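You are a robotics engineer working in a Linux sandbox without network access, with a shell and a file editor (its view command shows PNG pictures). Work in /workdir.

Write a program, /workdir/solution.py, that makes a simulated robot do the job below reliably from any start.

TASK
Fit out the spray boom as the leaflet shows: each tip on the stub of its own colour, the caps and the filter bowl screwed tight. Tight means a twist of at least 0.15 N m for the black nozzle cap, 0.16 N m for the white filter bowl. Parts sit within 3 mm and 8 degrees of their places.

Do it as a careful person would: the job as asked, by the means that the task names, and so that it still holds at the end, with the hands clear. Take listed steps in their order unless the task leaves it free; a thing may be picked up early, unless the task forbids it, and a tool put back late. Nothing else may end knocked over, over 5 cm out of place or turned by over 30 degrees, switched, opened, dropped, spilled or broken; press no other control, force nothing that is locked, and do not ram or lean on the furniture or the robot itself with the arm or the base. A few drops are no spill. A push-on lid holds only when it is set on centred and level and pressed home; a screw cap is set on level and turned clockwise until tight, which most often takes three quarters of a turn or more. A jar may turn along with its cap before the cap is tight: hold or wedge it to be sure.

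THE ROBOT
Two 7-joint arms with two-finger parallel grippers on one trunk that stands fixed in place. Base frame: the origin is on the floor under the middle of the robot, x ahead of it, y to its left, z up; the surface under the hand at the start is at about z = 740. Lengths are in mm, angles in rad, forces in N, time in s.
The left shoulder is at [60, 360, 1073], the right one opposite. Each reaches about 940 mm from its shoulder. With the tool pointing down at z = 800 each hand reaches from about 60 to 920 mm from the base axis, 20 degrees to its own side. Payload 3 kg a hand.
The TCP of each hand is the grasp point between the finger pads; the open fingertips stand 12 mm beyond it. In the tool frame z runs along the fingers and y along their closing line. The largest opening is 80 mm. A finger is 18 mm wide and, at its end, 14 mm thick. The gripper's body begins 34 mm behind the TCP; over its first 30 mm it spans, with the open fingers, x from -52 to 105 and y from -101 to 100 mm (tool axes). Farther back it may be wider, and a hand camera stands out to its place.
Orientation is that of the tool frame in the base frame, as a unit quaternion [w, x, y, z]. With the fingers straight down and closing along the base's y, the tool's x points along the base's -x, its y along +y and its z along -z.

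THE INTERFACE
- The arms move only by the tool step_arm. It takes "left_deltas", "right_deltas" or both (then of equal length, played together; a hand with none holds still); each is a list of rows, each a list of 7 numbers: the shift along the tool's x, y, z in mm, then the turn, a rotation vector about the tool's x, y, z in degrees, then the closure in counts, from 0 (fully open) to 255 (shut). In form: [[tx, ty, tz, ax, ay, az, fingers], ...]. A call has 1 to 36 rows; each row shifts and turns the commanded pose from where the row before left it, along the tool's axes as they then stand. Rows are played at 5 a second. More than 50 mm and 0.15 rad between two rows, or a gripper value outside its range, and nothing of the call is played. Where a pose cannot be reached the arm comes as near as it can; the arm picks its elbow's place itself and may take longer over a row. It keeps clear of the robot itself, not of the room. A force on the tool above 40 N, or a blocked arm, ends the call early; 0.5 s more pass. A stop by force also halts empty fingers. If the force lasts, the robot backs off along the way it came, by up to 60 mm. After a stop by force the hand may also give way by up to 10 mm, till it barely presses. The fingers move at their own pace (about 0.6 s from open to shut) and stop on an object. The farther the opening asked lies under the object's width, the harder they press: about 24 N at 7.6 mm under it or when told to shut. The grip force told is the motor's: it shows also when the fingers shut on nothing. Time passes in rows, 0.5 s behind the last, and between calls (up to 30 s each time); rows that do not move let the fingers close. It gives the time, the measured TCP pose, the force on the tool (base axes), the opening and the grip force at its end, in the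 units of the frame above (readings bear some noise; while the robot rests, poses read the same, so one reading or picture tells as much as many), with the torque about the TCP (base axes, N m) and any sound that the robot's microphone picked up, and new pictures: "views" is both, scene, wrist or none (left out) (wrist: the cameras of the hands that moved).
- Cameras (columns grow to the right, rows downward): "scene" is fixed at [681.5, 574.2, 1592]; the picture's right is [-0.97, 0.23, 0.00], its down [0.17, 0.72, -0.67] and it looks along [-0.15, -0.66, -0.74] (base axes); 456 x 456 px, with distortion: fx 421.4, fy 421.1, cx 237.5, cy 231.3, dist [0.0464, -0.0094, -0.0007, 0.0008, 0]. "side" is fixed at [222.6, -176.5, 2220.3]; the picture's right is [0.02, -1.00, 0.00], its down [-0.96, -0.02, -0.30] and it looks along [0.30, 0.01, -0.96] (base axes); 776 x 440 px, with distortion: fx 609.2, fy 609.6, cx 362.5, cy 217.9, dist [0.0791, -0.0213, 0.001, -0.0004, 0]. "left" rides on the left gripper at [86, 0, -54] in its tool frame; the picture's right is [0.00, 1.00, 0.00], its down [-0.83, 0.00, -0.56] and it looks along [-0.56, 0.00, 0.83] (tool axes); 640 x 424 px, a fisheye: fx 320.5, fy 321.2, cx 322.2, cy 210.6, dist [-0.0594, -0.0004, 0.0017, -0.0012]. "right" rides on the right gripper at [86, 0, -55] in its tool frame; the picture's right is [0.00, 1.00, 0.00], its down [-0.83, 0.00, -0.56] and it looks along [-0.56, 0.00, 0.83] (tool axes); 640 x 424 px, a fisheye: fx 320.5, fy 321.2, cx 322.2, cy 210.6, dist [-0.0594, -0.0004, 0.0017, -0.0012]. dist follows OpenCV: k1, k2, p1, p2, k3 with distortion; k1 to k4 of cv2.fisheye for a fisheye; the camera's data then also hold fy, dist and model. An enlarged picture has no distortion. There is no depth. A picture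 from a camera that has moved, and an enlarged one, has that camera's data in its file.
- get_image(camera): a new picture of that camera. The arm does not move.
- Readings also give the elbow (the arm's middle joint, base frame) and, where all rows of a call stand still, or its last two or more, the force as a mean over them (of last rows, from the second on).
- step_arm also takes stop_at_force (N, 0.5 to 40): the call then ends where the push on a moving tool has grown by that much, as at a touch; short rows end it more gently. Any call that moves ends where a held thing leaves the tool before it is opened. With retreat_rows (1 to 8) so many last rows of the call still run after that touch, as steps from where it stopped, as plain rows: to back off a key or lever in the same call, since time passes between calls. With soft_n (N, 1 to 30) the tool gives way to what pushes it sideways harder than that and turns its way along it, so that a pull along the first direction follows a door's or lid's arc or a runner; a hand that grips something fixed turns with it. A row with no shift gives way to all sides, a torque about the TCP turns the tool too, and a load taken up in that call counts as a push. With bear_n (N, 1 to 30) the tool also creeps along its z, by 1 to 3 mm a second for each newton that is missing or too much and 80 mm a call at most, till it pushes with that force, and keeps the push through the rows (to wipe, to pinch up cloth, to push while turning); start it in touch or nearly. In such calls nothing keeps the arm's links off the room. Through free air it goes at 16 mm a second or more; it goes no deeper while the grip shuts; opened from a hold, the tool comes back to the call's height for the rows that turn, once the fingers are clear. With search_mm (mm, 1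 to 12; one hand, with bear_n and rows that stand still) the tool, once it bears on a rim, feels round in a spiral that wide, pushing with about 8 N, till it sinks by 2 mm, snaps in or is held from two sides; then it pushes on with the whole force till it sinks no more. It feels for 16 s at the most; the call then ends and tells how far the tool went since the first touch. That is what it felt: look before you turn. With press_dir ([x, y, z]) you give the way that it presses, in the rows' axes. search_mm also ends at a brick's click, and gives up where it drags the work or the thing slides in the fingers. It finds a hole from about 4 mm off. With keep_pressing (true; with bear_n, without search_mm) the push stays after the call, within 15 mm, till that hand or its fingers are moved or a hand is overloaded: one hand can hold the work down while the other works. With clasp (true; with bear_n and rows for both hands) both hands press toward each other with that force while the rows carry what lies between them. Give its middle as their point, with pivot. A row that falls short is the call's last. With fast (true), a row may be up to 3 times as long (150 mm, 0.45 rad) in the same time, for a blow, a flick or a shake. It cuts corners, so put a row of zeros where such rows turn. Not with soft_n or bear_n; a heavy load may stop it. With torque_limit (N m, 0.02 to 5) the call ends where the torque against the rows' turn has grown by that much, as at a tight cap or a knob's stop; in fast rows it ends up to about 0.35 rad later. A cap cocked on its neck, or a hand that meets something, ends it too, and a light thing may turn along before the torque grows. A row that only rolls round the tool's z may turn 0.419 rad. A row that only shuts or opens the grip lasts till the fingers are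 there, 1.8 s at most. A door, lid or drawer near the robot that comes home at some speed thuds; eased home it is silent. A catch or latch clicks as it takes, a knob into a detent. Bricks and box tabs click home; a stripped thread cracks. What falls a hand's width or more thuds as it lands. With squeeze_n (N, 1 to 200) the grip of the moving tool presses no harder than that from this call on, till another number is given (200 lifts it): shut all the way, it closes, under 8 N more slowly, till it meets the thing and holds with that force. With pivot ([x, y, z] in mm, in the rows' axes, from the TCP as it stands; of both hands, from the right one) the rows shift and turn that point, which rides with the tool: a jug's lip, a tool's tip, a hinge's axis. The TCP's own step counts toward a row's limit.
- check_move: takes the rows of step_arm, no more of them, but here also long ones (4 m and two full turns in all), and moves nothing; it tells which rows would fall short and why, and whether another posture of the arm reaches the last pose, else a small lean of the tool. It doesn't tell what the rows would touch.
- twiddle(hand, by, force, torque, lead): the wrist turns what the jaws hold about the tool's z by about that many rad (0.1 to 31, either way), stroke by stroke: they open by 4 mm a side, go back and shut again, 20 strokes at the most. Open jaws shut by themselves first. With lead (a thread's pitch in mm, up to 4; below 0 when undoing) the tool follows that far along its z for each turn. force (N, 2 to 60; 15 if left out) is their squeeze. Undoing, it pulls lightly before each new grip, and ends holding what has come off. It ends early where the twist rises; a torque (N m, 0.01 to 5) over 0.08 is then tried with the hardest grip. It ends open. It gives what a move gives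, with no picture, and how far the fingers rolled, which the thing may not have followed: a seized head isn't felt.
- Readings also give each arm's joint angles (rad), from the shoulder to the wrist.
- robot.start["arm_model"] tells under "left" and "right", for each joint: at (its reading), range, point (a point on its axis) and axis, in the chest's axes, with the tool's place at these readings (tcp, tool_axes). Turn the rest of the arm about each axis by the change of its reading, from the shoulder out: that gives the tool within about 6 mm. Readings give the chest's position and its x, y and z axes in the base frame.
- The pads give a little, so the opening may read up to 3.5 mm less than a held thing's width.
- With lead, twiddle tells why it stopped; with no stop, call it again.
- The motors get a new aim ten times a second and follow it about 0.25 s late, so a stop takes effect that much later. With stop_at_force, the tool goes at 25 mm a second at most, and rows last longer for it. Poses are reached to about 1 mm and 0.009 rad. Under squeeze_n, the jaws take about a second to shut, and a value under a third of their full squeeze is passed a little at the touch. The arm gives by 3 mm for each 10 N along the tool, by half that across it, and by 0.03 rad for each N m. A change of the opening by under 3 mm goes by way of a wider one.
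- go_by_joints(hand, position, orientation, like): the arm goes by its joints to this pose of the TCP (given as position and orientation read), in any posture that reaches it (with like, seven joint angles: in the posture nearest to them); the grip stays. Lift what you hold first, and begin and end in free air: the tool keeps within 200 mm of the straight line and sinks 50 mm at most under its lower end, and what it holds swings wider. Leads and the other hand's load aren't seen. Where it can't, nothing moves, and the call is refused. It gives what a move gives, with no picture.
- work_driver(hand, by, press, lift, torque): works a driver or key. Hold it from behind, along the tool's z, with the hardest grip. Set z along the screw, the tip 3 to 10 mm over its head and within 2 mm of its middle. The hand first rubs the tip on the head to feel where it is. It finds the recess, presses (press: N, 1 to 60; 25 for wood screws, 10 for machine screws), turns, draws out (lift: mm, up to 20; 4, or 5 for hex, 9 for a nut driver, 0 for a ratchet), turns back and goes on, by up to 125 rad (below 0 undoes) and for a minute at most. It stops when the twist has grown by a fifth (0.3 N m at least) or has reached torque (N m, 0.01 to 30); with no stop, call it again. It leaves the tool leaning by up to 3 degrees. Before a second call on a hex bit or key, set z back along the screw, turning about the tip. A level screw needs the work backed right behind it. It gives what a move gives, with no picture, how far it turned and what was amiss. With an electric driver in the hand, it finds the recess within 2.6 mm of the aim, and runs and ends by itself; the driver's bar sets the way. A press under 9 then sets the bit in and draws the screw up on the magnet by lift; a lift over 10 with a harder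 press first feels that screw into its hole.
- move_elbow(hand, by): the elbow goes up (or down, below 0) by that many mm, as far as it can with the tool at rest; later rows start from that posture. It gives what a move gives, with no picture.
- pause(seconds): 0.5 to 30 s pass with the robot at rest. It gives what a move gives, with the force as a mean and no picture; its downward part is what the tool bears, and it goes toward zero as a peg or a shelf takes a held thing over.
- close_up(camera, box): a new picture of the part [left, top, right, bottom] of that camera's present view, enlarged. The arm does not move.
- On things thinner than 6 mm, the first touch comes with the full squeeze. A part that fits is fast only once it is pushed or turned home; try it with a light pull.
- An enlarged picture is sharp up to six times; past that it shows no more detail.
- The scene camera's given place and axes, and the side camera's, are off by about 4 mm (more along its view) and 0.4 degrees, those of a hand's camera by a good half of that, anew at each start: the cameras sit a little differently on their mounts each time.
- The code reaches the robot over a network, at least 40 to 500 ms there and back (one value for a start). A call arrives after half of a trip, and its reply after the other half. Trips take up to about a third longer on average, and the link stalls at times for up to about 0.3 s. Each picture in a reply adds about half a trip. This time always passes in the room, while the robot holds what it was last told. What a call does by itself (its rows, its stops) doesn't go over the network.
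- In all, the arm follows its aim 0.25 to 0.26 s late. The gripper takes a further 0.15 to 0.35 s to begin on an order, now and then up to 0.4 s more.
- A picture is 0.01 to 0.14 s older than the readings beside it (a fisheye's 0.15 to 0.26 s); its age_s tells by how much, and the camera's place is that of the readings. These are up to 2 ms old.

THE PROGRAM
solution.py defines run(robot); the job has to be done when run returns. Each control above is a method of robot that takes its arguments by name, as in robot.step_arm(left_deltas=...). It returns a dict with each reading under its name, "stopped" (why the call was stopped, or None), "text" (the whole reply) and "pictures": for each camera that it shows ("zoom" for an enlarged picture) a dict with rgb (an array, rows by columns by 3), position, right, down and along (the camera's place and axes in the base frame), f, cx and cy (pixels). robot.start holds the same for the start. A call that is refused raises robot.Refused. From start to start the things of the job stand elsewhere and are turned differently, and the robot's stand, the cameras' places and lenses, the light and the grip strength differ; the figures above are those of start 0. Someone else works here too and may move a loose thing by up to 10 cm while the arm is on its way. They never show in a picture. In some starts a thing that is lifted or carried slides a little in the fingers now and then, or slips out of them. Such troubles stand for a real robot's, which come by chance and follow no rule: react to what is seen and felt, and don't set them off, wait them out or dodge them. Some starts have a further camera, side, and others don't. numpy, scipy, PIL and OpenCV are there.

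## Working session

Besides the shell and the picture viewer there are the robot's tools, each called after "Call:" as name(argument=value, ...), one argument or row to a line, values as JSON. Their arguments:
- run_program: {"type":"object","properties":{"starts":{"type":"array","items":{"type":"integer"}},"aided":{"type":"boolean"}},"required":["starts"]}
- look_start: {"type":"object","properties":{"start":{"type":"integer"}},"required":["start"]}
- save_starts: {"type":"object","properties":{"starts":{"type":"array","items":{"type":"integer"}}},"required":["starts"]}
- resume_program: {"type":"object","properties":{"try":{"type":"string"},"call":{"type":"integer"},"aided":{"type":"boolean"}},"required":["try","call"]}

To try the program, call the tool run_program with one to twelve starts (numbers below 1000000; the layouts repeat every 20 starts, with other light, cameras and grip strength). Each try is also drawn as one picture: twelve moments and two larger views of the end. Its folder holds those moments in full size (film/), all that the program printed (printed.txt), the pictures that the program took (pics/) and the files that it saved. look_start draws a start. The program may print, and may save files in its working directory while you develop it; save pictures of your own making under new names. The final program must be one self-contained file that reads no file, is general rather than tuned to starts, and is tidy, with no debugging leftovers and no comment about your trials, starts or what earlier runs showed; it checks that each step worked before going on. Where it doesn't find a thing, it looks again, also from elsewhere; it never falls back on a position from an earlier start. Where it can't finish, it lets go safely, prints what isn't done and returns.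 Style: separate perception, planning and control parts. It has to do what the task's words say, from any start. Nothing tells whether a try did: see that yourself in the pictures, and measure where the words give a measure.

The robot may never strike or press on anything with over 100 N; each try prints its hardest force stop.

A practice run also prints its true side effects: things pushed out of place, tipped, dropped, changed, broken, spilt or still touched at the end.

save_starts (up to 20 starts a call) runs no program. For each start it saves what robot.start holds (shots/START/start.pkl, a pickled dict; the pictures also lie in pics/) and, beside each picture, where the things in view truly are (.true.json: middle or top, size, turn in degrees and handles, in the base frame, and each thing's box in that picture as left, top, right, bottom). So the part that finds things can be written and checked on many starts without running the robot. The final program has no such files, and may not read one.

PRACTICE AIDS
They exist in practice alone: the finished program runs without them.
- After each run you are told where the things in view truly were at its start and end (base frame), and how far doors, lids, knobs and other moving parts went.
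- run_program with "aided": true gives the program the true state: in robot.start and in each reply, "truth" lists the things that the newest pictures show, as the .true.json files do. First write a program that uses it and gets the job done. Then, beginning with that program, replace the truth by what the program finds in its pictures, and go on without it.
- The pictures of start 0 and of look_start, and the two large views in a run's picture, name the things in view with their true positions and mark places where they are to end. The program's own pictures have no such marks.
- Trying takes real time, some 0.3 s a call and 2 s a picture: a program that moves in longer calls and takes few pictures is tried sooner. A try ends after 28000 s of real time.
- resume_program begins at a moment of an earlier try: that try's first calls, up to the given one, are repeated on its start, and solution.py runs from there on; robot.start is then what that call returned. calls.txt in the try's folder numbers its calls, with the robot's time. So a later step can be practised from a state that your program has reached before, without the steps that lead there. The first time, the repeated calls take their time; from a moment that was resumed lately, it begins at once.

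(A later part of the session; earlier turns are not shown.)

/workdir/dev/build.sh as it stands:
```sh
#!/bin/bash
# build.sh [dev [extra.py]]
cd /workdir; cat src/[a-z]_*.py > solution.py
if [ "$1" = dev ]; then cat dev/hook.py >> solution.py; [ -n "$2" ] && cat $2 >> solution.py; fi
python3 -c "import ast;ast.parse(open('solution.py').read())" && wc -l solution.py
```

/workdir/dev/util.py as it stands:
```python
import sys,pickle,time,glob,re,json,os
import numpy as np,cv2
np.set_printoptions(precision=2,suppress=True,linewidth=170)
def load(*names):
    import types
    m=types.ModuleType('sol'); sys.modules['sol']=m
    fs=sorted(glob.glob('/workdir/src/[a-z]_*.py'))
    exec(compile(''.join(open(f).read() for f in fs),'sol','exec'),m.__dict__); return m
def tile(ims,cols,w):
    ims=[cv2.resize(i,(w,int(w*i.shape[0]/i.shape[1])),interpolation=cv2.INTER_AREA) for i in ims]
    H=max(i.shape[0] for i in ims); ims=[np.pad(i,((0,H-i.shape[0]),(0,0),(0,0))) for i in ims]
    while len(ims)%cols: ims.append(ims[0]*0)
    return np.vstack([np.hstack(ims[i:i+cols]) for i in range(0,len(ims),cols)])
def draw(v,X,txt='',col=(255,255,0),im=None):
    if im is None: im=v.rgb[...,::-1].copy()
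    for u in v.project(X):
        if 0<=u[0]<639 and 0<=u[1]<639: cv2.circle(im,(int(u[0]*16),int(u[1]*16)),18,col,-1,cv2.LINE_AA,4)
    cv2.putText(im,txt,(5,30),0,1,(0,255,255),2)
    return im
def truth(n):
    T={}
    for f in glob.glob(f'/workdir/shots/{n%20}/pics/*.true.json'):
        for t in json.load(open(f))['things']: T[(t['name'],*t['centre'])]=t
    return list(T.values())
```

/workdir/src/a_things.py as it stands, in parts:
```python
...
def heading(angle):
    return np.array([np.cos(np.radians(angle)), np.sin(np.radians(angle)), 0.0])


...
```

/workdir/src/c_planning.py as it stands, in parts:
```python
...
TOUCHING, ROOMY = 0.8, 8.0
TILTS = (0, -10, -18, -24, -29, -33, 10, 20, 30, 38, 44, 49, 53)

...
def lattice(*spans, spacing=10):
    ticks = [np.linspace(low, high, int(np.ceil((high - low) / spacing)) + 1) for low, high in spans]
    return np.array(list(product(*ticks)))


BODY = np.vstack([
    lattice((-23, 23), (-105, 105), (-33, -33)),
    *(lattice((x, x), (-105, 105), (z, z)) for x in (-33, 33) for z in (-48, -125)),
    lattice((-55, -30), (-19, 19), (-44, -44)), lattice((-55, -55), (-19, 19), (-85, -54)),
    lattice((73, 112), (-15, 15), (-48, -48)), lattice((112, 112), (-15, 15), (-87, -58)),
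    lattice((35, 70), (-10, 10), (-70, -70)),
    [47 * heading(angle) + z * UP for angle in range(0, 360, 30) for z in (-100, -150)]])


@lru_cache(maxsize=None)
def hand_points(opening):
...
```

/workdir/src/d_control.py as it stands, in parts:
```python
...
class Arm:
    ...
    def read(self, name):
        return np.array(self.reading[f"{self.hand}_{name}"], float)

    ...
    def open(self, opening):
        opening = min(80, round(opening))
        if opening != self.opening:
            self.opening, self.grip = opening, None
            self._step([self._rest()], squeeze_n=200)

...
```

```bash
cd /workdir; cat src/d_control.py src/e_job.py
```

```text
# ======================================================================================
# Control
# ======================================================================================

class Arm:
    """One arm with its gripper and camera. It keeps track of the pose that it has commanded."""

    SQUEEZE = 18.0
    WIDE = (172, 0, 472, 300)

    def __init__(self, robot, hand):
        self.robot, self.hand, self.reading = robot, hand, robot.start
        self.lens = robot.start["pictures"][hand]
        self.mount, self.tint, self.grip = np.zeros(6), None, None
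        self.opening = round(min(80.0, float(self.read("opening"))))
        self.resume()

    def read(self, name):
        return np.array(self.reading[f"{self.hand}_{name}"], float)

    def measured(self):
        w, x, y, z = self.read("orientation")
        return self.read("position"), Rotation.from_quat([x, y, z, w]).as_matrix()

    def resume(self):
        """Go on from the measured pose."""
        position, self.axes = self.measured()
        middle = bearing(position - SHOULDERS[self.hand]) + np.mean(WRIST_TURNS[self.hand])
        yaw = middle + wrap(bearing(self.axes[:, 1]) - 90 - middle)
        along = self.axes[:, 2]
        self.aim = Aim(position, yaw, bearing([-along[2], -along @ heading(yaw)]))

    def points(self):
        """The outside of the hand and of what it holds, in the tool's frame."""
        if self.grip is None:
            return hand_points(self.opening)
        return np.vstack([hand_points(round(self.grip.width)), self.grip.hull()])

    # ---- Moving

    def _rest(self):
        return [0.0] * 6 + [round(255 * (1 - self.opening / 80))]

    def _rows(self, corners, step, turn, rests=1):
        rows, aim, axes = [], self.aim, self.axes
        for corner in corners:
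            for after in between(aim, corner, step, turn):
                turned = Rotation.from_matrix(axes.T @ after.axes).as_rotvec(degrees=True)
                rows.append([*map(float, np.r_[(after.position - aim.position) @ axes, turned]), self._rest()[6]])
                aim, axes = after, after.axes
            rows += [self._rest()] * rests
        return rows

    def _step(self, rows, **options):
        self.reading = self.robot.step_arm(**{f"{self.hand}_deltas": rows}, **options)
        return self.reading["stopped"]

    def can(self, corners):
        """Whether the arm reaches all the way through some aims."""
        try:
            reply = self.robot.check_move(**{f"{self.hand}_deltas": self._rows(corners, 250, 40, rests=0)})
        except self.robot.Refused:
            return False
        return "fall short" not in reply["text"]

    def follow(self, corners, step=45.0, **options):
        """Move through some aims; return why the robot stopped, if it did."""
        rows, goal, stopped = self._rows(corners, step, 7.5), corners[-1], None
        while rows and not stopped:
            stopped, rows = self._step(rows[:36], **options), rows[36:]
        position, axes = self.measured()
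        shift, turn = position - goal.position, Rotation.from_matrix(goal.axes.T @ axes).as_rotvec()
        if stopped or np.linalg.norm(shift) > 5 or np.linalg.norm(turn) > 0.05:
            self.resume()
            stopped = stopped or "the arm fell short"
        else:
            self.aim = replace(goal, position=goal.position + 0.3 * shift)
            self.axes = goal.axes @ Rotation.from_rotvec(0.3 * turn).as_matrix()
        if self.grip is not None and self.read("opening") < 0.4 * self.grip.width:
            lost, self.grip = self.grip.kind, None
            raise Dropped(f"the {lost.name} has left the fingers", position)
        return stopped

    def go(self, corners, step=45.0):
        """Move through free air."""
        stopped = self.follow(corners, step)
        if stopped:
            raise Trouble(f"the {self.hand} hand did not get where it should: {stopped}")

    def settle(self, aim, own=np.zeros(3), step=10.0):
        """Move to an aim and correct, till a point of the hand is within the arm's precision of its place."""
        for _ in range(6):
            self.go([aim], step)
            position, axes = self.measured()
            miss = position + axes @ own - aim.place(own)
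            if np.hypot(miss[0], miss[1]) < 0.5 and abs(miss[2]) < 0.8:
                break

    def lower(self, aim, step, force):
        """Move straight and slowly, till there or till a touch."""
        start, way = self.aim.position, unit(aim.position - self.aim.position)
        if self.follow([aim], step, stop_at_force=force):
            on_line = start + way * (way @ (self.read("position") - start))
            if np.linalg.norm(on_line - self.read("position")) < 3:
                self.aim, self.axes = replace(aim, position=on_line), aim.axes

    # ---- Gripping

    def open(self, opening):
        opening = min(80, round(opening))
        if opening != self.opening:
            self.opening, self.grip = opening, None
            self._step([self._rest()], squeeze_n=200)

    def close(self, kind, pose, width):
        """Shut the fingers on a part; return whether they hold something of its width."""
        self.opening = 0
        self._step([self._rest()], squeeze_n=self.SQUEEZE)
        if -4 < self.read("opening") - width < 2.5:
            self.note_grip(kind, pose, width)
        return self.grip is not None

    def note_grip(self, kind, pose, width):
        """Enter where a part is in the fingers, which centre it and set it square between them."""
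        position, axes = self.measured()
        middle, axis = (pose.at(kind.shape.height / 2) - position) @ axes, unit(pose.axis @ axes * [1, 0, 1])
        self.grip = Grip(kind, Pose(middle * [1, 0, 1] - axis * kind.shape.height / 2, axis), width)

    def held_pose(self):
        position, axes = self.measured()
        return Pose(position + axes @ self.grip.pose.foot, axes @ self.grip.pose.axis)

    def twist(self, by, torque):
        """Turn a screwed part; return how far the fingers rolled and whether the twist reached the torque."""
        self.reading = self.robot.twiddle(hand=self.hand, by=by, force=15, torque=torque, lead=1.3 * np.sign(by))
        self.opening = round(min(80.0, float(self.read("opening"))))
        self.resume()
        return abs(self.reading["fingers rolled"]), "torque" in (self.reading["stopped"] or "")

    # ---- Looking

    def view(self, box=None):
        """A part of the camera's picture, enlarged, or else all of it."""
        if box is None:
            return View(self.robot.get_image(camera=self.hand)["pictures"][self.hand], self.mount)
        return View(self.robot.close_up(camera=self.hand, box=[int(edge) for edge in box])["pictures"]["zoom"], self.mount)

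    def view_of(self, point, radius):
        """An enlarged picture of what is within a radius of a point."""
        position, axes = self.measured()
        local = CAMERA_AXES @ ((point - position) @ axes - CAMERA)
        half = np.clip(self.lens["f"] * radius / np.linalg.norm(local), 54, 150)
        middle = np.clip(pixels(self.lens, local), half, np.array(self.lens["rgb"].shape[1::-1]) - half)
        return self.view([*(middle - half), *(middle + half)])

    def with_masks(self, view):
        return view, colour_masks(view, self.tint)


# ======================================================================================
# The job
# ======================================================================================

PARKED = {"left": Aim(np.array([330.0, 430.0, 1000.0])), "right": Aim(np.array([330.0, -380.0, 1000.0]))}


class Job:
    def __init__(self, robot):
        self.arms = {hand: Arm(robot, hand) for hand in SHOULDERS}
        self.active = "left"
        self.bench = None
        self.todo = [task for step in STEPS for task in step]
        self.loose = {name: sum(kind == name for kind, _ in self.todo) for name in KINDS}

    # ---- Getting about

    def hands(self):
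        """For each hand its yaw and the cost of using it."""
        return {hand: (arm.aim.yaw, 0.0 if hand == self.active else 1.0) for hand, arm in self.arms.items()}

    def use(self, hand):
        """The arm of a hand, with the other one out of its way."""
        for arm in self.arms.values():
            if arm.hand != hand:
                self.park(arm)
        self.active = hand
        return self.arms[hand]

    def park(self, arm):
        if np.linalg.norm(arm.aim.position - PARKED[arm.hand].position) > 20:
            self.travel(arm, PARKED[arm.hand])

    def travel(self, arm, aim):
        corners = plan_route(self.bench, arm.hand, arm.aim, aim, arm.points())
        arm.go(corners)

    def can_travel(self, arm, *aims):
        try:
            legs = [plan_route(self.bench, arm.hand, *leg, arm.points()) for leg in zip((arm.aim, *aims), aims)]
        except Trouble:
            return False
        return arm.can([corner for leg in legs for corner in leg])

    def face(self, hands, target, distance, down, **wishes):
        """Bring one of some hands to where it has a good view of a target; return its arm."""
        def looks(hand):
            yaw, extra = hands[hand]
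            return ((cost + extra, hand, aim) for cost, aim in plan_looks(self.bench, hand, target, distance, down, yaw, **wishes))

        for _, hand, aim in islice(heapq.merge(*map(looks, hands), key=lambda look: look[0]), 8):
            arm = self.use(hand)
            if self.can_travel(arm, aim):
                self.travel(arm, aim)
                return arm
        raise Trouble("no hand gets to where it could see")

    # ---- Getting to know the bench

    def find_boom(self):
        """From high up, find the stubs and the wall."""
        for x, left, right in ((480, 200, -330), (400, 100, -260), (560, 260, -300)):
            pictures, whole = [], []
            for hand, y in (("right", right), ("left", left)):
                self.arms[hand].go([replace(self.arms[hand].aim, position=np.array([x, y, 1150.0]))])
            for hand, inward in (("right", 140), ("left", -140)):
                arm = self.arms[hand]
                view = arm.view(Arm.WIDE)
                arm.tint = table_tint(view)
                pictures += map(arm.with_masks, (view, arm.view(np.add(Arm.WIDE, [inward, 0, inward, 0]))))
                whole.append(arm.with_masks(arm.view()))
            try:
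                self.bench = Bench(find_stubs(pictures))
            except Trouble as trouble:
                print(f"Looking again: {trouble}")
                continue
            self.bench.wall = find_wall(whole + pictures, self.bench)
            return
        raise Trouble("the boom is not in sight")

    def calibrate(self):
        """Look at the sockets from several sides, to learn exactly where they and the cameras are."""
        sockets = sorted(self.bench.sockets.values(), key=lambda socket: -socket.mouth[1])
        sightings = []
        for hand, (outer, inner, neck), side in (("right", sockets[:1:-1], 1), ("left", sockets[:3], -1)):
            for socket, yaw, tilt, distance, down in (
                    (outer, 0, 0, 260, -5), (outer, -70, 0, 135, 8), (outer, 0, 0, 135, 8),
                    (inner, 0, 25, 135, 8), (inner, 0, -15, 135, 14), (inner, 70, 0, 135, 8), (inner, 150, 0, 135, 8),
                    (neck, 60, 0, 150, 3), (neck, 0, 0, 150, 3)):
                arm = self.face({hand: (side * yaw, 0)}, socket.mouth, distance, down, tilt=tilt)
                sightings.append((hand, socket, arm.view_of(socket.mouth - 15 * UP, 38)))
        mounts, _ = calibrate(sightings, sockets)
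        for hand, mount in mounts.items():
            self.arms[hand].mount = mount

    def survey(self, yaw=0.0):
        """Look over all of the table for the boards, the leaflet and the loose parts."""
        pictures = []
        for hand, target in survey_targets(self.bench):
            arm = self.face({hand: (yaw, 0)}, target, 355, -11)
            pictures.append(arm.with_masks(arm.view(Arm.WIDE)))
        map_bench(pictures, self.bench)
        found = merge_parts([part for picture in pictures for part in find_parts(*picture, self.bench)])
        self.bench.parts = [part for name, count in self.loose.items()
                            for part in [part for part in found if part.kind.name == name][:count]]

    def note_parts(self, arm):
        """Add the parts in a hand's view that are not known yet."""
        for part in merge_parts(find_parts(*arm.with_masks(arm.view(Arm.WIDE)), self.bench)):
            if part.score > 0.5 and self.loose[part.kind.name] and not any(map(part.overlaps, self.bench.parts)):
                self.bench.parts.append(part)

    def look_around(self, point):
        self.note_parts(self.face({hand: (0, extra) for hand, (_, extra) in self.hands().items()},
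                                  np.r_[point[:2], TABLE], 340, -11))

    def lacking(self, names):
        return [name for name in names if sum(part.kind.name == name for part in self.bench.parts) < self.loose[name]]

    def find_missing(self, names):
        for yaw in (0, -50, 50):
            if self.lacking(names):
                print(f"Looking for: {', '.join(self.lacking(names))}")
                self.survey(yaw)
        if self.lacking(names):
            raise Missing(f"not found: {', '.join(self.lacking(names))}")

    # ---- Taking and leaving parts

    def sight(self, hand, part, yaw):
        """Look closely at a part and its neighbours; return whether it is as it was thought to be."""
        shape = part.kind.shape
        arm = self.face({hand: (yaw, 0)}, part.middle, 150 + shape.height / 2, 3, thing=part, radius=shape.radius)
        view, masks = arm.with_masks(arm.view_of(part.middle, 14 + np.hypot(shape.radius, shape.height / 2)))
        seen = locate(view, self.bench, part.kind, part.middle, 9)
        if seen.score < 0.42 or not coloured(view, masks, seen):
            print(f"The {part.kind.name} is not where it was")
            self.bench.parts.remove(part)
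            self.look_around(part.middle)
            return False
        same = abs(seen.pose.lean - part.pose.lean) < 10
        part.pose, part.score = seen.pose, seen.score
        self.note_parts(arm)
        return same

    def pick(self, arm, part, plan):
        arm.open(plan.opening)
        above = lifted(plan.pick.raised(15), arm.points(), OVER_PARTS)
        self.travel(arm, above)
        arm.lower(plan.pick, 5, 5)
        if np.linalg.norm(arm.read("position") - plan.pick.position) < 2.5:
            arm.settle(plan.pick)
            if arm.close(part.kind, part.pose, plan.grip.width):
                self.bench.parts.remove(part)
                arm.go([plan.pick.raised(24)], 8)
                return
        self.bench.failed.append(plan.pick)
        arm.open(plan.opening)
        arm.go([above], 15)
        raise Trouble(f"the fingers did not get hold of the {part.kind.name}")

    def check_grip(self, arm):
        """See where the part is in the fingers; return whether it is near where it was thought to be."""
        grip, expected = arm.grip, arm.held_pose()
        shape = grip.kind.shape
        view = arm.view_of(expected.at(shape.height / 2), 12 + np.hypot(shape.radius, shape.height / 2))
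        pose, score = locate_held(view, shape, expected, arm.axes[:, 1])
        if score < 0.3:
            raise Trouble(f"the {grip.kind.name} is not clear in the fingers")
        arm.note_grip(grip.kind, pose, grip.width)
        return np.linalg.norm(arm.grip.pose.foot - grip.pose.foot) < 3 and abs(arm.grip.pitch - grip.pitch) < 4

    def let_go(self, arm):
        arm.open(arm.grip.width + 8)
        arm.go([arm.aim.raised(24)], 8)

    def set_down(self, arm, shared=False, look=True):
        """Leave the held part on a free spot of the table, upright if the grip allows."""
        bench, blocks = self.bench, self.bench.obstacles()
        spots = free_spots(bench, blocks, shared)
        for _ in range(3):
            _, place = plan_setting_down(bench, blocks, spots, arm.hand, arm.grip, arm.aim.yaw)
            if place is None:
                raise Trouble("there is no room to put a part down")
            self.travel(arm, place.raised(30))
            if not look or self.check_grip(arm):
                break
        arm.lower(place.raised(12), 5, 3)
        arm.lower(place.raised(-0.7), 1.5, 3)
        kind, pose = arm.grip.kind, arm.held_pose()
        self.let_go(arm)
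        if look and pose.lean < kind.shape.rights_from:
            bench.parts.append(Part(kind, resting(kind.shape, pose.foot, TABLE)))
        else:
            self.look_around(pose.foot)

    # ---- Fitting

    def insert(self, arm, socket):
        """Put the held part in or on a socket and let go of it."""
        kind = arm.grip.kind

        def aim_at(height=None):
            _, place = plan_insertion(self.bench, arm.hand, arm.grip, socket, arm.aim.yaw)
            if place is None:
                raise Trouble(f"the {kind.name} cannot be put in as it is held")
            foot = place.place(arm.grip.pose.foot)
            return place if height is None else place.raised(socket.mouth[2] + height - foot[2])

        tries = iter([(0, 0), (0, 0), (1, 0), (-1, 0), (0, 1), (0, -1)])
        for _ in range(10):
            self.travel(arm, aim_at(kind.meets + 16))
            if not self.check_grip(arm):
                continue
            ahead, left = next(tries, (0, 0))
            offset = ahead * heading(arm.aim.yaw) + left * heading(arm.aim.yaw + 90)
            near, place = (replace(aim, position=aim.position + offset) for aim in (aim_at(kind.meets + 3), aim_at()))
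            arm.settle(near, arm.grip.pose.foot)
            arm.lower(place, 2.5, 4)
            if arm.held_pose().foot[2] - socket.mouth[2] < kind.guided + 1.2:
                return self.let_go(arm)
            print(f"The {kind.name} catches on the {socket.name} socket")
            arm.go([near.raised(8)], 8)
        raise Trouble(f"the {kind.name} does not go into the {socket.name} socket")

    def inspect(self, kind, socket):
        """How far the foot of a part is over the mouth of its socket; None if it is not seen there."""
        target = socket.mouth + max(0.0, kind.seat + kind.shape.height / 2) * UP
        for turn in (0, 50, -100):
            hands = {hand: (yaw + turn, extra) for hand, (yaw, extra) in self.hands().items()}
            arm = self.face(hands, target, 135 + kind.shape.height, 2, thing=socket)
            rise, score = locate_fitted(*arm.with_masks(arm.view_of(target, 14 + 0.7 * kind.shape.height)), kind, socket)
            if score > 0.4:
                return rise
        return None

    def over_fitted(self, kind, socket, rise):
        """Bring open fingers, pointing down, around a part on its socket; return their arm."""
        hand, aim = plan_twisting(self.bench, kind, socket, rise, self.hands())
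        arm = self.use(hand)
        arm.open(2 * kind.shape.radius + 16)
        self.travel(arm, aim.raised(25 + kind.shape.height / 2))
        arm.lower(aim, 5, 5)
        if np.linalg.norm(arm.read("position") - aim.position) < 2.5:
            arm.settle(aim)
        return arm

    def seat(self, kind, socket):
        """See that a part which was let go sits as it should; if not, take it and put it in anew."""
        socket.fitted.add(kind)
        for _ in range(3):
            rise = self.inspect(kind, socket)
            if rise is not None and rise < kind.seat + 2.5:
                return
            print(f"The {kind.name} does not sit right on the {socket.name} socket")
            rise = kind.guided if rise is None else max(rise, kind.guided)
            arm = self.over_fitted(kind, socket, rise)
            if not arm.close(kind, Pose(socket.mouth + rise * UP), 2 * kind.shape.radius):
                arm.open(2 * kind.shape.radius + 16)
                raise Dropped(f"the {kind.name} is not on the {socket.name} socket", socket.mouth)
            self.insert(arm, socket)
        raise Trouble(f"the {kind.name} will not sit on the {socket.name} socket")

    def tighten(self, kind, socket):
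        """Screw a part down till it is home and takes well over the twist that is asked for."""
        rise, turned = kind.seat, 0.0
        for _ in range(8):
            arm = self.over_fitted(kind, socket, rise)
            rolled, stiff = arm.twist(12, 0.22)
            turned += rolled
            if stiff:
                arm.twist(1, 0.28)
            elif turned < 24:
                rise = max(kind.tight, rise - rolled * 1.3 / (2 * np.pi))
                continue
            rise = self.inspect(kind, socket)
            if rise is None:
                break
            if stiff and rise < kind.tight + 2:
                return
        raise Missing(f"the {kind.name} on the {socket.name} socket does not screw down")

    def advance(self, tasks):
        """Bring one part nearer to its place."""
        part, socket = plan_pairing(self.bench, tasks, self.hands())
        kind = part.kind
        plan = next(plan_transfers(self.bench, part, socket, self.hands()), None)
        if plan is None:
            self.sight(self.active, part, 0)
            raise Trouble(f"there is no way to take the {kind.name}")
        if not self.sight(plan.hand, part, plan.pick.yaw):
            return
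        arm = self.arms[plan.hand]
        for plan in islice(plan_transfers(self.bench, part, socket, {arm.hand: (arm.aim.yaw, 0)}), 8):
            if self.can_travel(arm, plan.pick, plan.place):
                break
            self.bench.failed.append(plan.pick)
        else:
            raise Trouble(f"the {arm.hand} hand cannot take the {kind.name}")
        self.pick(arm, part, plan)
        if not plan.direct:
            return self.set_down(arm, shared=part.pose.lean < 10)
        self.insert(arm, socket)
        self.seat(kind, socket)
        self.loose[kind.name] -= 1
        if not self.loose[kind.name]:
            self.bench.parts = [other for other in self.bench.parts if other.kind is not kind]
        if kind.tight is not None:
            self.tighten(kind, socket)
        self.todo.remove((kind.name, socket.name))
        print(f"Fitted: {kind.name} on the {socket.name} socket")

    def recover(self, trouble):
        """Empty the hands, and look for a part that has fallen."""
        for arm in self.arms.values():
            if arm.grip is not None:
                self.set_down(arm, look=False)
            elif arm.opening == 0:
                arm.open(30)
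        if isinstance(trouble, Dropped):
            self.look_around(trouble.position)

    def do(self, step):
        trouble, troubles = None, 0
        for _ in range(60):
            tasks = [(KINDS[kind], self.bench.sockets[socket]) for kind, socket in step if (kind, socket) in self.todo]
            if not tasks:
                return
            try:
                if trouble is not None:
                    self.recover(trouble)
                    trouble = None
                self.find_missing({kind.name for kind, _ in tasks})
                self.advance(tasks)
            except Missing:
                raise
            except Trouble as new:
                print(f"Trouble: {new}")
                trouble, troubles = new, troubles + 1
                if troubles > 12:
                    break
        raise Trouble("too many things went wrong")

    def finish(self):
        """Put down what is held and take the hands away."""
        for arm in sorted(self.arms.values(), key=lambda arm: arm.hand != self.active):
            if self.bench is not None:
                if arm.grip is not None:
                    self.set_down(arm, look=False)
                self.park(arm)


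def run(robot):
    job = Job(robot)
    try:
        job.find_boom()
        job.calibrate()
        job.survey()
        for step in STEPS:
            job.do(step)
    except (Trouble, robot.Refused) as trouble:
        print(f"Stopped: {trouble}")
    try:
        job.finish()
    except (Trouble, robot.Refused) as trouble:
        print(f"The hands are not put away: {trouble}")
    for kind, socket in job.todo:
        print(f"Not done: {kind} on the {socket} socket")
    if not job.todo:
        print("The boom is fitted out")
```

```bash
cd /workdir; cat src/b_perception.py
```

```text
# ======================================================================================
# Perception
# ======================================================================================

class View:
    """A picture with its camera; mount is the camera's calibrated offset (mm, then rad)."""

    def __init__(self, picture, mount=None):
        self.picture = picture
        self.rgb = picture["rgb"]
        self.focal = picture["f"]
        self.tones = np.sqrt(self.rgb.astype(np.float32) + 8) * 16
        self.smooth = cv2.GaussianBlur(self.tones, (0, 0), 1.0)
        self.adjust(np.zeros(6) if mount is None else mount)

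    def adjust(self, mount):
        given = Rotation.from_matrix(np.c_[self.picture["right"], self.picture["down"], self.picture["along"]])
        self.eye = self.picture["position"] + given.apply(mount[:3])
        self.axes = (given * Rotation.from_rotvec(mount[3:])).as_matrix()

    def project(self, points):
        return pixels(self.picture, (points - self.eye) @ self.axes)

    def shows(self, points, border=3):
        uv = self.project(points)
        return ((uv >= border) & (uv < np.array(self.rgb.shape[1::-1]) - border)).all(-1)

    def point(self, uv, height):
        """The point at that height which a pixel of an enlarged picture shows."""
        ray = self.axes @ np.r_[(np.asarray(uv) - [self.picture["cx"], self.picture["cy"]]) / self.focal, 1]
        return self.eye + ray * (height - self.eye[2]) / ray[2]

    def scale(self, point):
        """Pixels to the mm at a point."""
        return float(np.linalg.norm(self.project(point + self.axes[:, 0]) - self.project(point)))


def pixels(lens, local):
    """Pixels of points given in a camera's own axes."""
    flat = local[..., :2] / np.maximum(local[..., 2:], 1e-3)
    if lens.get("model") == "fisheye":
        tangent = np.maximum(np.linalg.norm(flat, axis=-1, keepdims=True), 1e-9)
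        angle = np.arctan(tangent)
        flat = flat / tangent * angle * np.polyval([*lens["dist"][::-1], 1], angle ** 2)
    return flat * [lens["f"], lens.get("fy", lens["f"])] + [lens["cx"], lens["cy"]]


def sample(image, uv):
    uv = uv.astype(np.float32)
    return cv2.remap(image, uv[..., 0], uv[..., 1], cv2.INTER_LINEAR, borderMode=cv2.BORDER_REPLICATE)


# ---- Shapes: finding a known solid by its edges

def outline(view, shape, pose, cover=None):
    """The edges of a shape that the camera sees: points, tangents and weights.

    cover is (shape, point) of a solid on the same axis that hides some of it.
    """
    to_eye = view.eye - pose.foot
    front = unit(to_eye - (to_eye @ pose.axis) * pose.axis + [1e-6, 2e-6, 3e-6])
    frame = np.array([front, np.cross(pose.axis, front), pose.axis])
    eye = frame @ to_eye
    spacing = shape.radius / 12
    pieces = []
    for radius, height, weight in shape.rims:
        a = np.linspace(0, 2 * np.pi, max(16, int(2 * np.pi * radius / spacing)), endpoint=False)
        pieces.append(np.c_[radius * np.cos(a), radius * np.sin(a), height + 0 * a,
                            -np.sin(a), np.cos(a), 0 * a, weight + 0 * a])
    for radius, low, high, weight in shape.walls:
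        if eye[0] > 1.5 * radius:
            x = radius ** 2 / eye[0]
            heights = np.arange(low, high, spacing * np.linalg.norm(eye) / eye[0])
            for y in np.sqrt(radius ** 2 - x ** 2) * np.array([-1, 1]):
                pieces.append(np.array([[x, y, z, 0, 0, 1, weight] for z in heights]))
    edges = np.vstack(pieces)
    rays = edges[:, None, :3] + unit(eye - edges[:, :3])[:, None] * np.geomspace(0.5, 70, 36)[:, None]
    hidden = shape.contains(rays).any(1)
    if cover is not None:
        hidden |= cover[0].contains(rays - frame @ (cover[1] - pose.foot)).any(1)
    edges = edges[~hidden]
    return pose.foot + edges[:, :3] @ frame, edges[:, 3:6] @ frame, edges[:, 6]


def across(view, points, tangents):
    """Pixels of edge points, and the directions across the edge there."""
    uv = view.project(points)
    along = unit(view.project(points + 0.01 * tangents) - uv)
    return uv, np.c_[-along[:, 1], along[:, 0]]


def search(view, shape, poses, span, cover=None, level=True):
    """The best of some poses, each shifted by up to span, and its score (1: all edges there).

    The shift is level, or else square to the line of sight.
    """
    middle = poses[0].at(shape.height / 2)
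    scale = view.scale(middle)
    zoom = min(1.5, 26 / shape.radius / scale)
    shifts = int(np.ceil(span * scale * zoom))
    half = shifts + int((np.ptp(shape.section[:, 1]) + shape.radius + 25) * scale * zoom)
    corner = view.project(middle) - half / zoom
    grid = np.dstack(np.meshgrid(*[np.arange(2 * half + 1.0)] * 2)) / zoom + corner
    patch = sample(cv2.GaussianBlur(view.tones, (0, 0), max(0.6, 0.7 / zoom)), grid)
    down, right = np.gradient(patch, axis=(0, 1))
    xx, yy, xy = (right * right).sum(2), (down * down).sum(2), (right * down).sum(2)
    slant = np.array([xx - yy, 2 * xy]) / (xx + yy + 12)
    windows = np.lib.stride_tricks.sliding_window_view(slant, (2 * shifts + 1,) * 2, (1, 2))
    best, best_score = poses[0], -1.0
    for pose in poses:
        points, tangents, weights = outline(view, shape, pose, cover)
        if len(points) < 10:
            continue
        uv, normals = across(view, points, tangents)
        x, y = np.clip(np.round((uv - corner) * zoom).astype(int) - shifts, 0, windows.shape[1] - 1).T
        wanted = np.array([normals[:, 0] ** 2 - normals[:, 1] ** 2, 2 * normals.prod(1)]) * weights / weights.sum()
        scores = np.tensordot(wanted.astype(np.float32), windows[:, y, x], 2)
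        row, column = np.unravel_index(scores.argmax(), scores.shape)
        if scores[row, column] > best_score:
            centre = points.mean(0)
            plane = np.eye(3)[:2] if level else np.linalg.svd([centre - view.eye])[2][1:]
            rate = (view.project(centre + plane) - view.project(centre)).T
            step = np.linalg.solve(rate, np.array([column - shifts, row - shifts]) / zoom) @ plane
            best, best_score = Pose(pose.foot + step, pose.axis), float(scores[row, column])
    return best, best_score


def nearest_edges(view, points, tangents, reach):
    """For model edges, the picture's edges within reach (pixels), with how sure each is."""
    uv, normals = across(view, points, tangents)
    offsets = np.arange(-np.ceil(reach) - 2, np.ceil(reach) + 3)
    profile = sample(view.smooth, uv[:, None] + normals[:, None] * offsets[:, None])
    strength = np.linalg.norm(profile[:, 2:] - profile[:, :-2], axis=2) / 2
    before, here, after = strength[:, :-2], strength[:, 1:-1], strength[:, 2:]
    peaks = ((here >= before) & (here > after)) * here * np.exp(-(offsets[2:-2] / reach) ** 2)
    pick = np.arange(len(uv)), peaks.argmax(1)
    a, b, c = before[pick], here[pick], after[pick]
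    offset = offsets[2:-2][pick[1]] + np.clip(0.5 * (a - c) / np.minimum(a - 2 * b + c, -1e-6), -0.5, 0.5)
    sure = (peaks[pick] > 0) * view.shows(points) * b ** 2 / (b ** 2 + 9)
    return uv + normals * offset[:, None], normals, sure


def refine(view, shape, pose, shifts, turns=(), cover=None):
    """Fit a pose closely to the picture's edges.

    shifts (mm) and turns (rotation vectors, rad) are the ways in which it may move, each as long
    as it is likely to be off.
    """
    shifts, turns = np.reshape(shifts, (-1, 3)), np.reshape(turns, (-1, 3))
    start, pivot = pose, pose.at(shape.height / 2)
    scale = view.scale(pivot)

    def posed(amounts):
        turn = Rotation.from_rotvec(amounts[len(shifts):] @ turns)
        return Pose(pivot + turn.apply(start.foot - pivot) + amounts[:len(shifts)] @ shifts, turn.apply(start.axis))

    amounts = np.zeros(len(shifts) + len(turns))
    for reach in np.maximum(np.array([0.09, 0.07, 0.05, 0.04, 0.04, 0.04]) * shape.radius ** 0.5 * 3 * scale, 1.5):
        points, tangents, weights = outline(view, shape, pose, cover)
        if len(points) < 10:
            break
        found, normals, sure = nearest_edges(view, points, tangents, reach)
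        uv = view.project(points)
        miss = ((found - uv) * normals).sum(1)
        motions = [*shifts[:, None], *(np.cross(turn, points - pivot) for turn in turns)]
        rates = np.array([((view.project(points + 0.01 * m) - uv) * normals).sum(1) * 100 for m in motions]).T
        trust = weights * sure ** 2 / (1 + (2 * miss / reach) ** 2) / (0.3 * scale) ** 2
        amounts = amounts + np.linalg.solve((rates.T * trust) @ rates + np.eye(len(amounts)),
                                            rates.T @ (trust * miss) - amounts)
        pose = posed(amounts)
    return pose


def locate(view, bench, kind, near, span, enough=1.0):
    """The loose part of a kind near a point: standing, upside down or lying, as it fits best."""
    shape, pixel = kind.shape, view.project(near)
    stances = [(0.0, [(0, 0)]), *((0.04, list(product([lean], range(0, 360, 12)))) for lean in shape.lying)]
    if shape is not SCREEN:
        stances.append((0.06, [(180, 0)]))
    floors = {TABLE, *(floor[6] for floor in bench.floors())}
    best = Part(kind, None, -1.0)
    for (handicap, stance), floor in product(stances, floors):
        middle = view.point(pixel, resting(shape, near, floor, stance[0][0]).at(shape.height / 2)[2])
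        if bench.floor_at(middle, -span - 6) <= floor <= bench.floor_at(middle, span + 6) and (
                best.score < enough or handicap == 0):
            pose, score = search(view, shape, [resting(shape, middle, floor, *angles) for angles in stance], span)
            part = Part(kind, pose, score - handicap)
            if not bench.floor_at(part.middle, -3) <= floor <= bench.floor_at(part.middle, 8):
                part.score -= 0.2
            best = max(best, part, key=lambda part: part.score)
    if best.pose is not None:
        best.pose = refine(view, shape, best.pose, 2 * np.eye(3)[:2], [0.15 * UP] if 10 < best.pose.lean < 170 else [])
    return best


def locate_held(view, shape, expected, closing):
    """The pose of a part between fingers that close along a direction, and its score.

    One picture tells little of its depth and pitch, so these change only on clear evidence.
    """
    middle = expected.at(shape.height / 2)
    sight = unit(middle - view.eye)
    square = np.cross(sight, closing)
    pose, score = search(view, shape, [expected], 9, level=False)
    slid = []
    for pitch in (-45, -32, -22, -14, -7, 0, 7, 14, 22, 32, 45):
        axis = Rotation.from_rotvec(np.radians(pitch) * closing).apply(expected.axis)
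        slid += [Pose(middle + depth * sight - axis * shape.height / 2, axis) for depth in (-4, 0, 4, 8)]
    other, other_score = search(view, shape, slid, 9, level=False)
    if other_score > score + 0.12:
        pose, score = other, other_score
    pose = refine(view, shape, pose, [square, closing, 0.01 * sight])
    free = refine(view, shape, pose, [square, closing, 2 * sight], [0.1 * closing])
    if np.linalg.norm(np.cross(free.axis, expected.axis)) > 1.2 / shape.height:
        return free, score
    if abs((pose.at(shape.height / 2) - middle) @ square) > 0.9:
        return refine(view, shape, replace(pose, axis=expected.axis), [square, closing, 2 * sight]), score
    return pose, score


def locate_fitted(view, masks, kind, socket):
    """How far the foot of a part is over the mouth of its socket, and its score."""
    lowest = kind.seat if kind.tight is None else kind.tight
    poses = [Pose(socket.mouth + rise * UP) for rise in np.arange(lowest - 1, kind.meets + 1)]
    cover = (socket.shape, socket.mouth)
    pose, score = search(view, kind.shape, poses, 0.5, cover)
    pose = refine(view, kind.shape, Pose(np.r_[socket.mouth[:2], pose.foot[2]]), np.diag([0.1, 0.1, 1.0]), cover=cover)
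    outside = np.ones(view.rgb.shape[:2], np.uint8)
    blot(view, outside, outline(view, kind.shape, pose, cover)[0])
    shown = ~masks["dark"] if kind.colour == "white" else masks[kind.colour]
    share = shown[outside == 0].mean() if not outside.all() else 0.0
    return pose.foot[2] - socket.mouth[2], score * min(1.0, share / 0.2)


def calibrate(sightings, sockets):
    """Offsets of the hand cameras, and the sockets' exact places, from (hand, socket, view)s."""
    hands = sorted({hand for hand, _, _ in sightings})
    mounts = {hand: np.zeros(6) for hand in hands}
    heights = np.array([socket.mouth[2] for socket in sockets])

    def apply(values):
        mounts.update(zip(hands, values[:6 * len(hands)].reshape(-1, 6)))
        for socket, mouth in zip(sockets, values[6 * len(hands):].reshape(-1, 3)):
            socket.mouth = mouth.copy()

    def misses(values):
        apply(values)
        out = [(np.array([socket.mouth[2] for socket in sockets]) - heights) / 0.15]
        out += [mount / [3, 3, 3, 0.005, 0.005, 0.005] for mount in mounts.values()]
        for hand, socket, view, local in seen:
            view.adjust(mounts[hand])
            miss, sight = view.eye + view.axes @ local - socket.mouth, unit(view.axes @ local)
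            out.append((miss - 0.8 * sight * (sight @ miss)) * 1500 / np.linalg.norm(local))
        return np.concatenate(out)

    for span in (12, 3, 2):
        seen = []
        for hand, socket, view in sightings:
            view.adjust(mounts[hand])
            pose, score = search(view, socket.shape, [Pose(socket.mouth)], span)
            if score > 0.35:
                pose = refine(view, socket.shape, pose, 3 * np.eye(3))
                seen.append((hand, socket, view, (pose.foot - view.eye) @ view.axes))
        values = np.concatenate([*mounts.values(), *(socket.mouth for socket in sockets)])
        fit = least_squares(misses, values, loss="soft_l1", f_scale=2.0, x_scale="jac")
        apply(fit.x)
    if {socket for _, socket, _, _ in seen} != set(sockets) or len(seen) < 0.7 * len(sightings):
        raise Trouble("the boom's stubs are not clear in the pictures")
    return mounts, float(np.sqrt(np.mean(fit.fun ** 2)))


# ---- Colours: what is where on the bench

def tints(view):
    """Red and blue against green, and brightness, as logarithms."""
    red, green, blue = np.log(cv2.GaussianBlur(view.rgb, (0, 0), 1.0).astype(np.float32) + 4).transpose(2, 0, 1)
    return np.dstack([red - green, blue - green, (red + green + blue) / 3])


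def table_tint(view):
    """The commonest colour of a picture that shows mostly table."""
    values = tints(view)[::4, ::4].reshape(-1, 3)
    counts, reds, blues = np.histogram2d(values[:, 0], values[:, 1], np.linspace(-0.6, 0.6, 81))
    row, column = np.unravel_index(cv2.GaussianBlur(counts, (0, 0), 1.0).argmax(), counts.shape)
    return np.array([reds[row:row + 2].mean(), blues[column:column + 2].mean()])


def colour_masks(view, tint):
    """Which pixels have which colour, judged against the table's own."""
    values = tints(view)
    few = values[::4, ::4].reshape(-1, 3)
    table = np.r_[tint, np.median(few[:, 2])]
    for _ in range(3):
        close = few[np.abs(few[:, :2] - table[:2]).max(1) < 0.06]
        if len(close) > 500:
            table = np.median(close, 0)
    red, blue, bright = (values - table).transpose(2, 0, 1)
    return {
        "table": (np.abs(red) < 0.07) & (blue > -0.11) & (blue < 0.055) & (bright > -0.8),
        "white": (np.abs(red + 0.04) < 0.1) & (blue > 0.055) & (blue < 0.22) & (bright > -0.42),
        "black": (np.abs(red + 0.02) < 0.12) & (blue > 0.045) & (bright < -0.55),
        "dark": bright < -0.6,
        "wood": (np.abs(red - 0.19) < 0.1) & (blue < -0.15) & (blue > -0.45),
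        "brass": (np.abs(red - 0.21) < 0.13) & (blue < -0.47) & (blue > -1.1),
        "yellow": (np.abs(red - 0.14) < 0.16) & (blue < -1.1),
        "orange": (red > 0.36) & (red < 0.9) & (blue < -0.4),
        "red": (red > 0.65) & (blue > -0.35),
        "green": (red < -0.5) & (blue < 0.05),
        "blue": (red < -0.22) & (blue > 0.5)}


def blobs(view, mask, height):
    """The patches of a mask, largest first, as (place at that height, area in square mm)."""
    mask = cv2.morphologyEx(mask.astype(np.uint8), cv2.MORPH_OPEN, np.ones((3, 3)))
    _, _, stats, centres = cv2.connectedComponentsWithStats(mask)
    places = [view.point(centre, height) for centre in centres[1:]]
    areas = [size / view.scale(place) ** 2 for size, place in zip(stats[1:, 4], places)]
    return sorted(zip(places, areas), key=lambda blob: -blob[1])


def find_stubs(pictures):
    """The mouth of each stub, roughly, from (view, masks) that show the coloured rings."""
    stubs = {}
    for colour in COLOURS:
        found = []
        for view, masks in pictures:
            for place, area in blobs(view, masks[colour], RING)[:3]:
                if area > 450:
                    found.append(search(view, STUB, [Pose(np.r_[place[:2], STUB_MOUTH])], 14))
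        pose, score = max(found, key=lambda match: match[1], default=(None, 0))
        if score < 0.3:
            raise Trouble(f"the {colour} stub is not in sight")
        stubs[colour] = pose.foot
    spread = np.linalg.svd(list(stubs.values()) - np.mean(list(stubs.values()), 0))[1]
    if spread[1] > 15 or not 230 < spread[0] < 290:
        raise Trouble("the stubs that were found do not make a boom")
    return stubs


def chart(pictures, points, names):
    """For points over the table: which of them are in sight, and which show which colours."""
    seen = np.zeros(points.shape[:2], bool)
    shown = {name: seen.copy() for name in names}
    for view, masks in pictures:
        inside = view.shows(points)
        columns, rows = np.round(view.project(points[inside])).astype(int).T
        seen |= inside
        for name in names:
            shown[name][inside] |= masks[name][rows, columns]
    return seen, shown


def find_wall(pictures, bench):
    """How far to the right bare table is seen."""
    lefts = np.arange(-250, -900, -4.0)
    _, shown = chart(pictures, bench.place(*np.meshgrid(np.arange(-160, 60, 4.0), lefts)), ["table"])
    ends = np.flatnonzero(shown["table"].mean(1) < 0.15)
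    return float(lefts[ends[0] if len(ends) else -1])


def map_bench(pictures, bench):
    """Enter the bare table, the wooden boards and the leaflet."""
    cell = 2.0
    grid = bench.place(*np.meshgrid(np.arange(-330, 440, cell), np.arange(bench.wall + 20, 660, cell)), TABLE + 10)
    _, shown = chart(pictures, grid, ["table", "wood", "white"])
    table = cv2.morphologyEx(shown["table"].astype(np.uint8), cv2.MORPH_OPEN, np.ones((3, 3)))
    bench.rim = cv2.convexHull(grid[cv2.erode(table, np.ones((9, 9))) > 0][:, :2].astype(np.float32))
    bench.bare = grid[::10, ::10][cv2.erode(table, np.ones((21, 21)), borderValue=0)[::10, ::10] > 0] - 10 * UP

    def patches(mask, least):
        mask = cv2.morphologyEx((mask & (table == 0)).astype(np.uint8), cv2.MORPH_CLOSE, np.ones((3, 3)))
        _, labels, stats, _ = cv2.connectedComponentsWithStats(cv2.morphologyEx(mask, cv2.MORPH_OPEN, np.ones((7, 7))))
        return [labels == k for k in np.argsort(-stats[:, 4]) if k and stats[k, 4] * cell ** 2 > least]

    bench.boards = []
    for patch in patches(shown["wood"], 4000):
        (x, y), (length, width), angle = cv2.minAreaRect(grid[patch][:, :2].astype(np.float32))
        height = 20 if min(length, width) > 85 else 12
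        bench.boards.append([x, y, angle, length / 2, width / 2, 0, TABLE + height])
    for patch in patches(shown["white"], 8000)[:1]:
        rows = np.flatnonzero(patch.any(1))
        front = grid[rows, patch[rows].argmax(1)]
        slope, offset, _, _ = theilslopes(front[:, 0], front[:, 1], method="joint")
        along = front[np.abs(front[:, 0] - offset - slope * front[:, 1]) < 10, 1]
        middle = (along.min() + along.max()) / 2
        bench.leaflet = (np.array([offset + slope * middle, middle, TABLE + 4]), unit(np.array([1, -slope, 0])),
                         max(np.ptp(along) / 2, 205.0) + 5)


def blot(view, free, corners):
    """Take what a convex body hides out of a mask."""
    if len(corners) > 2 and ((corners - view.eye) @ view.axes[:, 2] > 20).all():
        hull = cv2.convexHull(np.round(view.project(corners)).astype(np.int32))
        cv2.fillConvexPoly(free, hull, 0)


def corners_of(block, margin, bottom=TABLE):
    x, y, angle, length, width, rounding, top = block
    turns = np.radians(np.arange(15, 360, 30))
    u = np.sign(np.cos(turns)) * length + (rounding + margin) * np.cos(turns)
    v = np.sign(np.sin(turns)) * width + (rounding + margin) * np.sin(turns)
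    ring = np.outer(u, heading(angle)) + np.outer(v, heading(angle + 90)) + [x, y, 0]
    return np.vstack([ring + (top + margin) * UP, ring + bottom * UP])


def find_parts(view, masks, bench):
    """The loose parts that a wide picture shows."""
    free = np.ones(view.rgb.shape[:2], np.uint8)
    for block in bench.boom():
        blot(view, free, corners_of(block, 2, min(block[6], TABLE + 16)))
    if bench.leaflet is not None:
        middle, away, half_width = bench.leaflet
        rise = 200 * (UP + np.tan(np.radians(bench.LEAFLET_LEAN)) * away)
        blot(view, free, np.array([middle + side * half_width * np.cross(UP, away) + up * rise
                                   for side in (-1, 1) for up in (0, 1)]))
    parts = []
    for kind in KINDS.values():
        size = np.pi * kind.shape.radius ** 2
        for place, area in blobs(view, masks[kind.colour] & (free > 0), TABLE + 0.7 * kind.shape.height):
            column, row = view.project(place).astype(int)
            if not 0.25 < area / size < 3.2 or not free[row, column]:
                continue
            if bench.from_screens(place) < 0 or bench.from_edge(place) < 0:
                continue
            part = locate(view, bench, kind, place, 6 + kind.shape.height / 4, enough=0.55)
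            if part.score > (0.25 if kind.shape is TIP else 0.4) and coloured(view, masks, part):
                parts.append(part)
                blot(view, free, corners_of(block_of(part), 1.5, part.floor))
    return parts


def coloured(view, masks, part):
    """Whether a part's colour fills much of its outline, and not its surroundings."""
    kind, inside = part.kind, np.ones(view.rgb.shape[:2], np.uint8)
    blot(view, inside, outline(view, kind.shape, part.pose)[0])
    away = cv2.distanceTransform(inside, cv2.DIST_L2, 3) / view.scale(part.middle)
    mask, around = masks[kind.colour], (away > 1.5) & (away < 4)
    least = 0.15 if kind.shape in (STRAINER, SCREEN) else 0.3
    return bool(around.any() and (away == 0).any() and mask[away == 0].mean() > mask[around].mean() + least)


def merge_parts(parts):
    """Of several sightings of one place, keep the clearest."""
    kept = []
    for part in sorted(parts, key=lambda part: -part.score):
        if not any(part.overlaps(other) for other in kept):
            kept.append(part)
    return kept
```

```bash
cd /workdir; python3 - <<'E'
import re
p='src/c_planning.py'; s=open(p).read()
old=s[s.index("BODY = np.vstack(["):s.index("@lru_cache(maxsize=None)")]
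new='''BODY = np.vstack([
    lattice((-21, 21), (-105, 105), (-33, -33)),
    *(lattice((x, x), (-105, 105), (z, z)) for half, z in ((25, -50), (29, -75), (33, -125)) for x in (-half, half)),
    lattice((-55, -30), (-19, 19), (-44, -44)), lattice((-55, -55), (-19, 19), (-85, -54)),
    *(lattice((x, x), (-15, 15), (z, z)) for x, z in ((73, -55), (80, -49), (90, -46), (101, -54), (112, -65), (112, -85))),
    lattice((35, 70), (-10, 10), (-70, -70)),
    [47 * heading(angle) + z * UP for angle in range(0, 360, 30) for z in (-100, -150)]])


'''
s=s.replace(old,new)
s=s.replace("TILTS = (0, -10, -18, -24, -29, -33, 10, 20, 30, 38, 44, 49, 53)","TILTS = (0, -8, -14, -19, -24, -29, -33, 10, 20, 30, 38, 44, 49, 53)")
open(p,'w').write(s)
E
cat dev/t_plan.py; cd dev; (timeout 500 python3 -u t_plan.py 17 > /tmp/p17.txt 2>&1 &) ; timeout 500 python3 -u t_plan.py 0; sleep 20; cat /tmp/p17.txt
```

```text
from util import *
S=load()
fs=sorted(glob.glob('../runs/01[01]_start*/D.pkl'),key=lambda f:int(re.findall(r'start(\d+)',f)[0]))
if len(sys.argv)>1: fs=[f for f in fs if re.findall(r'start(\d+)',f)[0] in sys.argv[1:]]
A=lambda a:f"{a.position.round().astype(int)} y{a.yaw:.0f} t{a.tilt:.0f}"
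def bench(f):
    n=int(re.findall(r'start(\d+)',f)[0]); c=f'cache{n}.pkl'
    if not os.path.exists(c):
        V=[]
        for h,z in pickle.load(open(f,'rb')): z=dict(z); z['rgb']=z['rgb'][:590]; V.append((h,S.View(z)))
        tint={h:S.table_tint([v for hh,v in V if hh==h][2]) for h in('left','right')}
        P=[(v,S.colour_masks(v,tint[h])) for h,v in V]
        st=S.find_stubs(P); b=S.Bench(st); b.wall=S.find_wall(P,b); S.map_bench(P,b)
        parts=S.merge_parts([p for v,m in P for p in S.find_parts(v,m,b)])
        pickle.dump((st,{k:v for k,v in b.__dict__.items() if k!='sockets'},[(p.kind.name,p.pose.foot,p.pose.axis,p.score) for p in parts]),open(c,'wb'))
    st,d,parts=pickle.load(open(c,'rb')); b=S.Bench(st); b.__dict__.update(d)
    b.parts=[S.Part(S.KINDS[k],S.Pose(f,a),s) for name in S.KINDS for k,f,a,s in [p for p in parts if p[0]==name][:4 if name in('cap','core','strainer') else 1]]
    return n,b
if __name__=='__main__':
  for f in fs:
    n,b=bench(f); t0=time.time(); out=[]; hand='left'; yaw=0
    for step in S.STEPS:
        tasks=[(S.KINDS[k],b.sockets[s]) for k,s in step]; rounds=0
        while tasks:
            rounds+=1
            if rounds>12: print('   LOOP'); break
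            hands={h:(yaw if h==hand else 0,0. if h==hand else 1.) for h in S.SHOULDERS}
            part,so=S.plan_pairing(b,tasks,hands); pl=next(S.plan_transfers(b,part,so,hands),None)
            if pl is None: print('   NO PLAN',part.kind.name,part.middle,part.pose.lean); tasks.remove((part.kind,so)); continue
            hand=pl.hand; yaw=pl.place.yaw
            c,look=S.best(S.plan_looks(b,hand,part.middle,150+part.kind.shape.height/2,3,pl.pick.yaw,thing=part,radius=part.kind.shape.radius))
            b.parts.remove(part); pts=np.vstack([S.hand_points(round(pl.grip.width)),pl.grip.hull()])
            try: r=len(S.plan_route(b,hand,pl.pick.raised(24),pl.place.raised(25),pts))
            except S.Trouble: r='NOROUTE'
            gap=S.room(b,b.obstacles(),hand,pl.pick,S.hand_points(pl.opening))
            odd=not pl.direct or gap<6 or c>4 or r!=3 or abs(pl.pick.tilt)>24
            out.append(f"{hand[0]}{pl.pick.tilt}{'' if pl.direct else 'R'}")
            if odd and (len(sys.argv)>1 or part.kind.name!='core'): print('  ',part.kind.name,round(part.pose.lean),so.name,hand,'direct' if pl.direct else 'RELAY',A(pl.pick),'op',pl.opening,'w %.0f'%pl.grip.width,'gap %.1f'%gap,'->',A(pl.place),'look %.1f'%c,'route',r)
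            if pl.direct:
                tasks.remove((part.kind,so)); so.fitted.add(part.kind)
                if part.kind.tight: S.plan_twisting(b,part.kind,so,part.kind.seat,hands)
            else:
                ax=pl.place.axes@pl.grip.pose.axis; foot=pl.place.place(pl.grip.pose.foot); lean=S.Pose(foot,ax).lean; sh=part.kind.shape
                if part.pose.lean>10: print('      lean after',round(lean),'fall %.1f'%(foot[2]-sh.depth(ax)-740))
                b.parts.append(S.Part(part.kind,S.resting(sh,foot,740,0 if lean<sh.rights_from else sh.lying[0],S.bearing(ax))))
    print(n,' '.join(out),'%.0fs'%(time.time()-t0))
   green tip 0 green right direct [ 601 -283  757] y15 t-29 op 33 w 19 gap 8.0 -> [645  55 833] y15 t-29 look 0.0 route 3
0 l0 l0 r0 r0 l0 l0 l-14 r-14 r0 r0 r-19 r-29 r0 r0 r20 r-19 r-14 r0 24s
   yellow tip 0 yellow right direct [ 565 -172  772] y0 t-8 op 15 w 11 gap 3.1 -> [595  15 839] y15 t-8 look 1.0 route 3
```

```bash
cd /workdir; cat /tmp/p17.txt; dev/build.sh dev
```

```text
   yellow tip 0 yellow right direct [ 565 -172  772] y0 t-8 op 15 w 11 gap 3.1 -> [595  15 839] y15 t-8 look 1.0 route 3
17 l0 l0 l0 l-8 l0 l0 l0 l-8 r0 r0 r0 r-8 r0 r0 r0 r20 l0 l-14 48s
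1749 solution.py
```

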